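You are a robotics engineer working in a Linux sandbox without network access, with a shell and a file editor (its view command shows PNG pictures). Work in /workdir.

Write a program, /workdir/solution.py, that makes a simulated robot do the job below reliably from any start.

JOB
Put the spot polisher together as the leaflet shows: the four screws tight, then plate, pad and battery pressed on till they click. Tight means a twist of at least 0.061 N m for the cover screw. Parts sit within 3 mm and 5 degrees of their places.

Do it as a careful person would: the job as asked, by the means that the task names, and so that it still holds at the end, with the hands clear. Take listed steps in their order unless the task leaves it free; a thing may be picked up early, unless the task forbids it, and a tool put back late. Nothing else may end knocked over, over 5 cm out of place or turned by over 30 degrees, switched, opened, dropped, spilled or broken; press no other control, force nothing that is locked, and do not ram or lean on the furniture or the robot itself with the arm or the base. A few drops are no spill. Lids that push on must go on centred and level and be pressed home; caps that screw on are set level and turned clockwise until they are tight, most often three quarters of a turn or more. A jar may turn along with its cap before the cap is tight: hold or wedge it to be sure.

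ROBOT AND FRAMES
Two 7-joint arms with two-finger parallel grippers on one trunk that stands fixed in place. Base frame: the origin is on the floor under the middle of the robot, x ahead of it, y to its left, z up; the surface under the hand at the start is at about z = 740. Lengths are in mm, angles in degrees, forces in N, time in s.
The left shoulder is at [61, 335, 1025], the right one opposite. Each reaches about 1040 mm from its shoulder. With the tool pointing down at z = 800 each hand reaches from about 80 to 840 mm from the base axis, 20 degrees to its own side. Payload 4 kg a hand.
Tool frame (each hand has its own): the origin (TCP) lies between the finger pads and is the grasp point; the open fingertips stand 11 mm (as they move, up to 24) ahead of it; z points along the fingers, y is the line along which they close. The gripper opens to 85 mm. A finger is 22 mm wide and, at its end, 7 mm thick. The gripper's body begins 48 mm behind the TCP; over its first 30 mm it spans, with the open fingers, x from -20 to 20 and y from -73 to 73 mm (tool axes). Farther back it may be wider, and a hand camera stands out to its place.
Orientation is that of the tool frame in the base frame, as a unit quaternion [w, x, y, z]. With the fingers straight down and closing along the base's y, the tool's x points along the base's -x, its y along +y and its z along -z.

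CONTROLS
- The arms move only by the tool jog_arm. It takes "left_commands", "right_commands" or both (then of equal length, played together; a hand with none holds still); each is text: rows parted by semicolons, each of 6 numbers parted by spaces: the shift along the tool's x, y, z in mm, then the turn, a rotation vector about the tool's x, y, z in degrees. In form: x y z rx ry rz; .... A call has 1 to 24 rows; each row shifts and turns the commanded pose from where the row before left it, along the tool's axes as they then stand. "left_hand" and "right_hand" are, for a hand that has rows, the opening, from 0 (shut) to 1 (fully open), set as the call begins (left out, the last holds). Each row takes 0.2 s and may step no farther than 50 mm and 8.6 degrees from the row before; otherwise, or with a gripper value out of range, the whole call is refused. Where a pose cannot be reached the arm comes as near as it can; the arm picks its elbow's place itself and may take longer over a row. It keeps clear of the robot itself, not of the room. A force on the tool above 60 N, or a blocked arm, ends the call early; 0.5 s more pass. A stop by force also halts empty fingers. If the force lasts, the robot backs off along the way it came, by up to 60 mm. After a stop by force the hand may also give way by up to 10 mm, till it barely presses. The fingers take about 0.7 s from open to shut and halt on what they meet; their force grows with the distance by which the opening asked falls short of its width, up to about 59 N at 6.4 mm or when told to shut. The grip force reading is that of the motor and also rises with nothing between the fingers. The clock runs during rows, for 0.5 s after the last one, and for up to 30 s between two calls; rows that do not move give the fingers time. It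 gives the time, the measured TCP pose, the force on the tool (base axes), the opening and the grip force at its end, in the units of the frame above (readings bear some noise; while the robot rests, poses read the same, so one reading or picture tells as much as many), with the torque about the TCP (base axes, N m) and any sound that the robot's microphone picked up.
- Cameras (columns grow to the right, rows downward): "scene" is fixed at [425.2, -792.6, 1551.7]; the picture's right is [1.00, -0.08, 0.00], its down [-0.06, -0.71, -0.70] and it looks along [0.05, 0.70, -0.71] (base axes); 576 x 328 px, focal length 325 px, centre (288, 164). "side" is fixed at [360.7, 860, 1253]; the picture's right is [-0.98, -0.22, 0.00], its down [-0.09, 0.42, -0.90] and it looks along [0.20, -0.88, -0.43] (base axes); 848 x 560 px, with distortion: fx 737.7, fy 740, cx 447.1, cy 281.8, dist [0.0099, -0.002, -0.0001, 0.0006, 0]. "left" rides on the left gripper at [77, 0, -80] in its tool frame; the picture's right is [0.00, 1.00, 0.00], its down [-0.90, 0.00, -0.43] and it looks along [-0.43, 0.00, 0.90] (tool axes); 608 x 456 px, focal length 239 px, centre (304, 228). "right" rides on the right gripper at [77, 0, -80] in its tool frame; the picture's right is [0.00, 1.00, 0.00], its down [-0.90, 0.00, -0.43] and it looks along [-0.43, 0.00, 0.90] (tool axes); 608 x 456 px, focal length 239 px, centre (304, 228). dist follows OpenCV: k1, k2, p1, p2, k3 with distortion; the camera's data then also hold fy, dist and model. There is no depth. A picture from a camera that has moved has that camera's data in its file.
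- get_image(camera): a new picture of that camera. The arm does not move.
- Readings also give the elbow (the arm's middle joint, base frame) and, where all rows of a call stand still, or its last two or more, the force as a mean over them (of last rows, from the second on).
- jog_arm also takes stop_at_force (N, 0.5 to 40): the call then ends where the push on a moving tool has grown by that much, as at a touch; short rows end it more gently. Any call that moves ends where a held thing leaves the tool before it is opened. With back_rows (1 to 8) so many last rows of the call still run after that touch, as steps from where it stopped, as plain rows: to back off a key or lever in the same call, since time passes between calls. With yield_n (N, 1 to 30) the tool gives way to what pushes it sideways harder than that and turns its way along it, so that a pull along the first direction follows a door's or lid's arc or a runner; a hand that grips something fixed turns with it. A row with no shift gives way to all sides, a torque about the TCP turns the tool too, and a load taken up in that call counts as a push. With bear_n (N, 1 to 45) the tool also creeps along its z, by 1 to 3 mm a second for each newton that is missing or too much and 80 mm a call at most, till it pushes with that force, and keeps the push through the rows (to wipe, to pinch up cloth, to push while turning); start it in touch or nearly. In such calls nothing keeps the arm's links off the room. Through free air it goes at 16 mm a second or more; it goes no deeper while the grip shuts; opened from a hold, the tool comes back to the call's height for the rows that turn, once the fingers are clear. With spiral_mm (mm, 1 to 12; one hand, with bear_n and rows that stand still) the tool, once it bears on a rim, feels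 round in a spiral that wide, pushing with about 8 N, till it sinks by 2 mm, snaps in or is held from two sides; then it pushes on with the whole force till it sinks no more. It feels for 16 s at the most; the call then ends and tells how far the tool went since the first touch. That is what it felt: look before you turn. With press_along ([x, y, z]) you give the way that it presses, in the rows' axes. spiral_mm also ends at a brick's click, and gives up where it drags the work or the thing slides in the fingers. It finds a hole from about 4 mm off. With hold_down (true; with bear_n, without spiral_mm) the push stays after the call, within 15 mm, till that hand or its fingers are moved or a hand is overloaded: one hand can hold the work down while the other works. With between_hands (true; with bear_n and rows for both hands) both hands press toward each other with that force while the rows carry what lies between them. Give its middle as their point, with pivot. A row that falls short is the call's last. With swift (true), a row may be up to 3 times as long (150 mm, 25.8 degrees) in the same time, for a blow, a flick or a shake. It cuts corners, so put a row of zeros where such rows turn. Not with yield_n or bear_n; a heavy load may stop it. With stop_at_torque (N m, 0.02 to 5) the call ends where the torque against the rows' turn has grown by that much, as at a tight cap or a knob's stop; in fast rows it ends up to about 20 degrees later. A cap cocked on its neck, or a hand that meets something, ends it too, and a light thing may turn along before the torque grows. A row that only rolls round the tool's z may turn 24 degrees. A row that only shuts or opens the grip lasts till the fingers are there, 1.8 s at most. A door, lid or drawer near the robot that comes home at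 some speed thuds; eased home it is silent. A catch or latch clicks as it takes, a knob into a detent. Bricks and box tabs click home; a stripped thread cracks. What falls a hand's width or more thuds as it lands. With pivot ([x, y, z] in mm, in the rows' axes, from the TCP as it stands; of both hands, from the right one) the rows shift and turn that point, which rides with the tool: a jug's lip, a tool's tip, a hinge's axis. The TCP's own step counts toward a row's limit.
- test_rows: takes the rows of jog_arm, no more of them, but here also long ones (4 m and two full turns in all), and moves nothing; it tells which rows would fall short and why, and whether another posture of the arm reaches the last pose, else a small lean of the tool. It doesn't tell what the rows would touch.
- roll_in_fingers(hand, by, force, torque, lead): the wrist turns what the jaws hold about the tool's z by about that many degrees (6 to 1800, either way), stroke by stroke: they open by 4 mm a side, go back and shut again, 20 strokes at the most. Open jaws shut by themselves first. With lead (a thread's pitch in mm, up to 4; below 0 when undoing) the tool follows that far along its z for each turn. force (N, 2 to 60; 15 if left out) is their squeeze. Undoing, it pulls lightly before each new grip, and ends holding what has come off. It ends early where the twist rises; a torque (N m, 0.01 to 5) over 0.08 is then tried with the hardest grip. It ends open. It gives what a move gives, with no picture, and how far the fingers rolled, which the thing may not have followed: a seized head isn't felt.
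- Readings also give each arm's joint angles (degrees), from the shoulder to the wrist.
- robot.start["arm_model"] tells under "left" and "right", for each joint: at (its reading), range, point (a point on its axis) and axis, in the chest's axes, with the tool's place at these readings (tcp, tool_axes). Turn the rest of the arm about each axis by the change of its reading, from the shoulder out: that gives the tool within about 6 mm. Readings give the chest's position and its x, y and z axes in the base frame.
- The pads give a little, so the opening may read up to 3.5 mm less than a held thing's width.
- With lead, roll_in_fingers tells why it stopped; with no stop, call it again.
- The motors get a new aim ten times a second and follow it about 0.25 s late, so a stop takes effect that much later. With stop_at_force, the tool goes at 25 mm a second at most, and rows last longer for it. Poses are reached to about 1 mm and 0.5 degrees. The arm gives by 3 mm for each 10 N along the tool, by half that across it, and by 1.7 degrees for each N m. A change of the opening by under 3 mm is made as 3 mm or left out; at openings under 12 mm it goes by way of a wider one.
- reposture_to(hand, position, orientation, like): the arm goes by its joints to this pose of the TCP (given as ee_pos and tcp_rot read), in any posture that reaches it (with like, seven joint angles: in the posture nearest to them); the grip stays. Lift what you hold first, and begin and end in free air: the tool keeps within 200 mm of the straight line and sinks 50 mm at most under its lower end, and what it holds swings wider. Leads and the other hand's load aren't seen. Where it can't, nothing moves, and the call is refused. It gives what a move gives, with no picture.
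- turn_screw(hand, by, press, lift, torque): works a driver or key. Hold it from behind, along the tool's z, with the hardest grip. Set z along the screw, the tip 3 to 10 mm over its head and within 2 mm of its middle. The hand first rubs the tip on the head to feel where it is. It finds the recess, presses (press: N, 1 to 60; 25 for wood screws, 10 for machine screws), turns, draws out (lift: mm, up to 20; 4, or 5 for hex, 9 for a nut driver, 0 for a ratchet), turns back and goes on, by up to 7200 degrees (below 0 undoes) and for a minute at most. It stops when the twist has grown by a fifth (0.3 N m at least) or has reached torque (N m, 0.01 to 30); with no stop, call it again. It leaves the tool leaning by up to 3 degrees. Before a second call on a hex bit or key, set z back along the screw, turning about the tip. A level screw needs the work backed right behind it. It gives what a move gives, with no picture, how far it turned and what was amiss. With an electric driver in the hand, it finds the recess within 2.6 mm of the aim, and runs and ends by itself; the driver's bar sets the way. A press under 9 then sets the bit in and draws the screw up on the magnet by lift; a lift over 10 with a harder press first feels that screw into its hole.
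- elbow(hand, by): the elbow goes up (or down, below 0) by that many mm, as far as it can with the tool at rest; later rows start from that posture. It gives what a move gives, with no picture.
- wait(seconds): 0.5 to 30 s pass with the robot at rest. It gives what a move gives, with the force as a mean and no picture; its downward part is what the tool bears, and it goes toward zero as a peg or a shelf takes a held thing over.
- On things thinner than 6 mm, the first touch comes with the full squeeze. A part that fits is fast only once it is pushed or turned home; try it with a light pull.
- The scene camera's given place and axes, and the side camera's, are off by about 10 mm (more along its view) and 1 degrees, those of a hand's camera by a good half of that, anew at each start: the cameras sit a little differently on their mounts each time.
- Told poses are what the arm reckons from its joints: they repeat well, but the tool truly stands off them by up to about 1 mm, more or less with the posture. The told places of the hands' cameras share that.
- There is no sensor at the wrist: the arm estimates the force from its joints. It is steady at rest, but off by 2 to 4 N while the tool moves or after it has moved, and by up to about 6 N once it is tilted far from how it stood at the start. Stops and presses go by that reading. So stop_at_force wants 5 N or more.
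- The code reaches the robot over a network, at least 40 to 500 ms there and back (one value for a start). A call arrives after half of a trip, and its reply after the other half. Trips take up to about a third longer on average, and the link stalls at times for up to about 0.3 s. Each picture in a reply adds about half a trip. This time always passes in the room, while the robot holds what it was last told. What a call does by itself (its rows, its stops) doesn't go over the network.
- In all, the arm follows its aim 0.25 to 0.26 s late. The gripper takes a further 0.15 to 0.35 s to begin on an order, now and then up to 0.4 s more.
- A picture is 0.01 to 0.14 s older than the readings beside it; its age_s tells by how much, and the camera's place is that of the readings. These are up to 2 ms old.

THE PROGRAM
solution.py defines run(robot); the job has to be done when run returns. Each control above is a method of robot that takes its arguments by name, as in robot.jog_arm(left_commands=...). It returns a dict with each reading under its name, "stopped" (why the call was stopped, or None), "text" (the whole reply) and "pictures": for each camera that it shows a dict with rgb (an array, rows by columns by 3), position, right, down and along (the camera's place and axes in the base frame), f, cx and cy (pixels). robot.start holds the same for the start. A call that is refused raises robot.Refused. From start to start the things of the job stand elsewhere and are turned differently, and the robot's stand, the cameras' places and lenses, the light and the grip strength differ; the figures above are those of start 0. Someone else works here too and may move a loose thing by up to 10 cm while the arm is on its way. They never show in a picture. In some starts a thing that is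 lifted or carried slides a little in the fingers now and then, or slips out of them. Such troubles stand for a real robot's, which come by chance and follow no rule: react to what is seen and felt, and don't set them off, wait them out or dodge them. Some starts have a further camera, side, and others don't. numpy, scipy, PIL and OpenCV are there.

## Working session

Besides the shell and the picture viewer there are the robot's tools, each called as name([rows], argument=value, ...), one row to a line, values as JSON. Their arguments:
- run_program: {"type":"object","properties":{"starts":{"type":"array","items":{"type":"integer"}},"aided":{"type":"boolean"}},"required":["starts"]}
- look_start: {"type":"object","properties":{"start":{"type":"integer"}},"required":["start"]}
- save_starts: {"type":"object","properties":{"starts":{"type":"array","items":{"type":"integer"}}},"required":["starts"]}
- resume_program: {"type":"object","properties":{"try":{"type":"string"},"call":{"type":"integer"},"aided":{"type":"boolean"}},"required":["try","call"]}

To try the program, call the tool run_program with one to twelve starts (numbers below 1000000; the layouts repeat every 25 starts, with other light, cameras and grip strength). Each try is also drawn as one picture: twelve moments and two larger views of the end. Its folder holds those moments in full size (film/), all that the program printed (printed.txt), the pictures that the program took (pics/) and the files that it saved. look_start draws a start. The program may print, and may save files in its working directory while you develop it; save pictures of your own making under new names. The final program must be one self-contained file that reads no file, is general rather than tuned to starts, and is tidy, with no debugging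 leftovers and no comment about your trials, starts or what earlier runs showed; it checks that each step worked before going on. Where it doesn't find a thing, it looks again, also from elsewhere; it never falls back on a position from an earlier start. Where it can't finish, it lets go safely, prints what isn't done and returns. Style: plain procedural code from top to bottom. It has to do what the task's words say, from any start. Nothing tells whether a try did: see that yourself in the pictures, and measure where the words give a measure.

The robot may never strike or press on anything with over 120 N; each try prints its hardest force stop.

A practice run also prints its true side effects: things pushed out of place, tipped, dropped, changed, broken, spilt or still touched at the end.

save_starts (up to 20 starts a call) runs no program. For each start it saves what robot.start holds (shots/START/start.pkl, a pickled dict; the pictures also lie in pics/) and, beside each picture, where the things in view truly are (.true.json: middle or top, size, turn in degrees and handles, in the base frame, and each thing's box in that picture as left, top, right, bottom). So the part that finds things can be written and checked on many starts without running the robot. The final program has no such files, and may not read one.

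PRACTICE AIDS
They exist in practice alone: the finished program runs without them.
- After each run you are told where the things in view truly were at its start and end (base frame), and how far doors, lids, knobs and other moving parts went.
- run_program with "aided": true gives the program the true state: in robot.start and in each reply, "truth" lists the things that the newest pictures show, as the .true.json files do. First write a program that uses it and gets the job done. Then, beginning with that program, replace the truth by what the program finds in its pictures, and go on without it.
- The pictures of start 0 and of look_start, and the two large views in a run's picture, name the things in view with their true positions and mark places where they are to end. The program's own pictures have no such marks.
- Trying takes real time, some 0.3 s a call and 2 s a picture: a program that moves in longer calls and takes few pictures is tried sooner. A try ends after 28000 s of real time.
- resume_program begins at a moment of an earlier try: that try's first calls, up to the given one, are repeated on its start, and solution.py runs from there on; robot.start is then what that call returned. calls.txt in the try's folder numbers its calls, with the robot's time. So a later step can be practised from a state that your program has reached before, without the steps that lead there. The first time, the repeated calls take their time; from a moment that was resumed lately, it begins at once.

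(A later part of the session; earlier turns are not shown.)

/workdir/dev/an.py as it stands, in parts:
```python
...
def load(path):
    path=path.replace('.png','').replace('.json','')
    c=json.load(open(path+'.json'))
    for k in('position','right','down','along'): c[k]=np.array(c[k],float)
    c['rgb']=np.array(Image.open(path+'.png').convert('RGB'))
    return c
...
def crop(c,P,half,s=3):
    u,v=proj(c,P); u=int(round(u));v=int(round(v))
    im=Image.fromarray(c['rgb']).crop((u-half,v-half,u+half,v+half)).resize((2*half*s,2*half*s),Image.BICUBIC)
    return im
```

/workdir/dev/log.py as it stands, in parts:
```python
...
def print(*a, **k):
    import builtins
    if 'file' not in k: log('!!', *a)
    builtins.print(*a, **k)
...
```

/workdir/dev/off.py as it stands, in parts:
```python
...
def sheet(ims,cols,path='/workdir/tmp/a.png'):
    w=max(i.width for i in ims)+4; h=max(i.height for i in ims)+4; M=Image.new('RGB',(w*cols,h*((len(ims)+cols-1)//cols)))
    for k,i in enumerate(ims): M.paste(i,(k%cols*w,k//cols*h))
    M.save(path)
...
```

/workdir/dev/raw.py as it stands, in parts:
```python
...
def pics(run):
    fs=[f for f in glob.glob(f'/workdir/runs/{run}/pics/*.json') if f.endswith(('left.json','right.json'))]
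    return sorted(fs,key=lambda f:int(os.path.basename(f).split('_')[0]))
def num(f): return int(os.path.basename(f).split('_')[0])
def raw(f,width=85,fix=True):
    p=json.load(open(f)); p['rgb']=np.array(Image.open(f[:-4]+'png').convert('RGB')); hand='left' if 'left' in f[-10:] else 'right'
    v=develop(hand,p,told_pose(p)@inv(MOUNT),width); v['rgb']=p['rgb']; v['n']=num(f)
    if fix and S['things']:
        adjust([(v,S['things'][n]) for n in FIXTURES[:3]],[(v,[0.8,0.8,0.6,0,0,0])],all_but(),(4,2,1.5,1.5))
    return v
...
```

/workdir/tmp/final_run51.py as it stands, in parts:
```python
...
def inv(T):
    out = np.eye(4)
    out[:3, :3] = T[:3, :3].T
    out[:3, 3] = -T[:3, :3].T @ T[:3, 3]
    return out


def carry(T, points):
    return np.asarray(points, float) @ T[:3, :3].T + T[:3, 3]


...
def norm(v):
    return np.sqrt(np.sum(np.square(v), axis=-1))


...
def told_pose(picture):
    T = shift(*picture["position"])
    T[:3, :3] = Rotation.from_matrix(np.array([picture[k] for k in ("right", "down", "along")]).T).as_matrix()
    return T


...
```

```bash
cd /workdir; cmp solution.py tmp/final_run51.py && echo same; cat > tmp/v8.py <<'EOF'
exec(open('dev/raw.py').read())
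run='051_start660'; H=(580,40)
L=[l.split() for l in open(f'runs/{run}/calls.txt') if l[0].isdigit()]
I=[int(l[0]) for l in L if l[-1]=='get_image']
gaps=[(a,b-a-1) for a,b in zip(I,I[1:]) if 330<a<830]
print(' '.join('%d:%d'%g for g in gaps))
ims=[]
for f in pics(run):
    if not 380<num(f)<830: continue
    p=json.load(open(f)); T=told_pose(p)
    q=carry(inv(T),[(H[0]+a,H[1]+b,812) for a in (-27,27) for b in (-27,27)]); uv=np.array([p['cx'],p['cy']])+p['f']*q[:,:2]/q[:,2:]
    if (q[:,2]>40).all() and q[:,2].mean()<230 and norm(T[:2,3]-H)<150:
        c=uv.mean(0); r=int(239*62/q[:,2].mean()); im=Image.open(f[:-4]+'png').convert('RGB').crop((c[0]-r,c[1]-r,c[0]+r,c[1]+r)).resize((196,196),Image.BICUBIC)
        ImageDraw.Draw(im).text((3,3),'#%d'%num(f),fill=(255,0,0)); ims.append(im)
print(len(ims)); sheet(ims[-40:],8)
EOF
python3 tmp/v8.py
```

```text
same
352:1 354:2 357:2 360:3 364:3 368:3 372:51 424:1 426:2 429:1 431:53 485:1 487:2 490:1 492:51 544:1 546:2 549:2 552:19 572:20 593:19 613:20 634:2 637:2 640:2 643:4 648:5 654:1 656:2 659:2 662:4 667:5 673:1 675:1 677:2 680:2 683:2 686:2 689:4 694:5 700:1 702:1 704:1 706:2 709:2 712:2 715:4 720:4 725:1 727:1 729:1 731:2 734:2 737:2 740:5 746:2 749:1 751:1 753:1 755:2 758:2 761:5 767:2 770:2 773:2 776:1 778:1 780:1 782:1 784:1 786:2 789:1 791:1 793:1 795:1 797:1 799:1 801:2 804:2 807:1 809:5 815:6 822:1 824:1 826:1 828:1
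48
```

View /workdir/tmp/a.png

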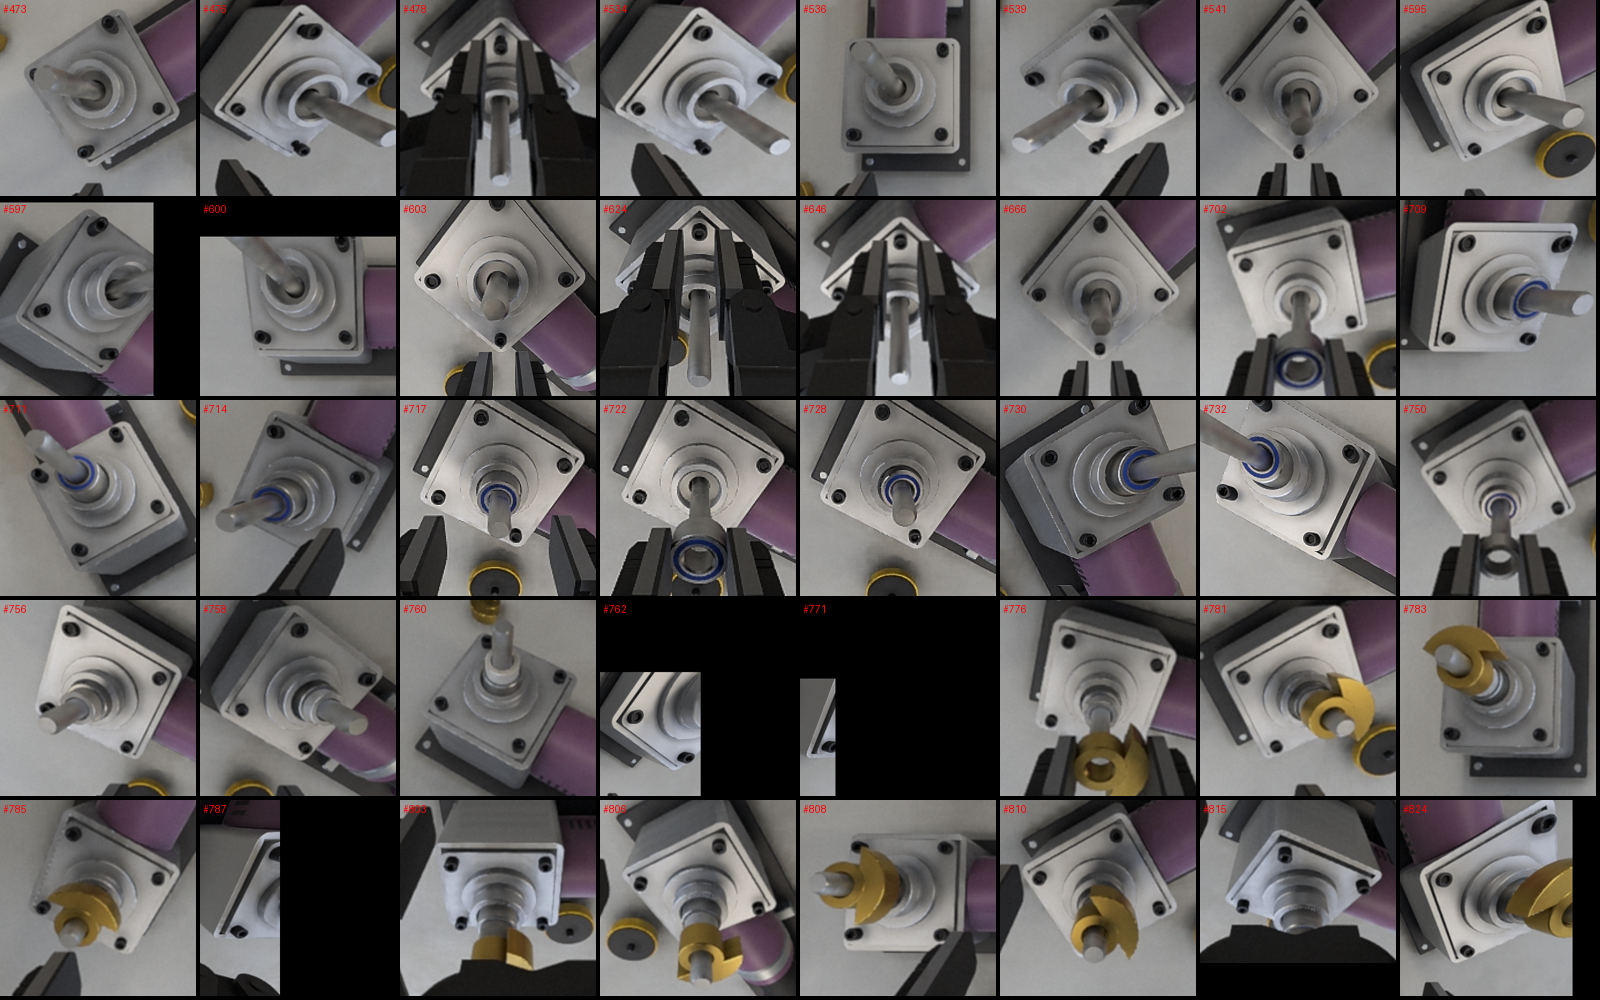

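```bash
cd /workdir; head -30 solution.py; grep -nE "#" solution.py | grep -v -- "-----" | cut -c1-150; grep -n "print(" solution.py | cut -c1-120; python3 -m py_compile solution.py && echo compiles; ls runs | sed -n 1,12p | tr '\n' ' '; for d in runs/00[1-3]*; do echo; echo $d; tail -n 2 $d/calls.txt 2>/dev/null; tail -c 200 $d/printed.txt 2>/dev/null; done | cut -c1-160 | head -40
```

```text
"""Assembles the spot polisher. Lengths are in mm, angles in degrees, poses are 4 x 4 matrices."""
import contextlib
import functools
import itertools

import cv2
import numpy as np
from scipy.spatial.transform import Rotation

HANDS = ("left", "right")
SIDE = {"left": 1, "right": -1}
UP = np.array([0.0, 0.0, 1.0])
DOWN = np.diag([-1.0, 1.0, -1.0, 1.0])
WRIST = 309.5  # from the wrist joint to the TCP
S = {}


class Trouble(Exception):
    """A step did not work out, but may be tried again."""


class Lost(Exception):
    """The job cannot go on."""


# ---------------------------------------------------------------- poses

def shift(x=0.0, y=0.0, z=0.0):
    T = np.eye(4)
    T[:3, 3] = x, y, z
14:WRIST = 309.5  # from the wrist joint to the TCP
95:PAINTS = {  # log red/green, log blue/green and log brightness against the table, and the spread of the last
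835:ALLOWANCE = 0.12  # added to the merit of a part that is sunk into something
1370:        grasp["cost"] += 20  # a screw that was taken from a perch sits askew in the fingers
1421:PATIENCE = 2000.0  # seconds into a step after which a lost part is no longer looked for
533:def imprint(view, thing):
553:        np.minimum.at(depth, *imprint(view, thing)[0])
557:        at, depths = imprint(view, thing)[1]
1844:            print("%s; trying again" % trouble)
1876:            print(trouble)
1892:            print("Stopped: %s. Not done: %s." % (reason, ", ".join(undone)))
1895:        print("The spot polisher is assembled.")
compiles
002_start1 004_start0 005_start0 006_start0 006_start15 006_start5 006_start6 007_start25 008_start0 008_start1 008_start14 008_start17 
runs/002_start1
```

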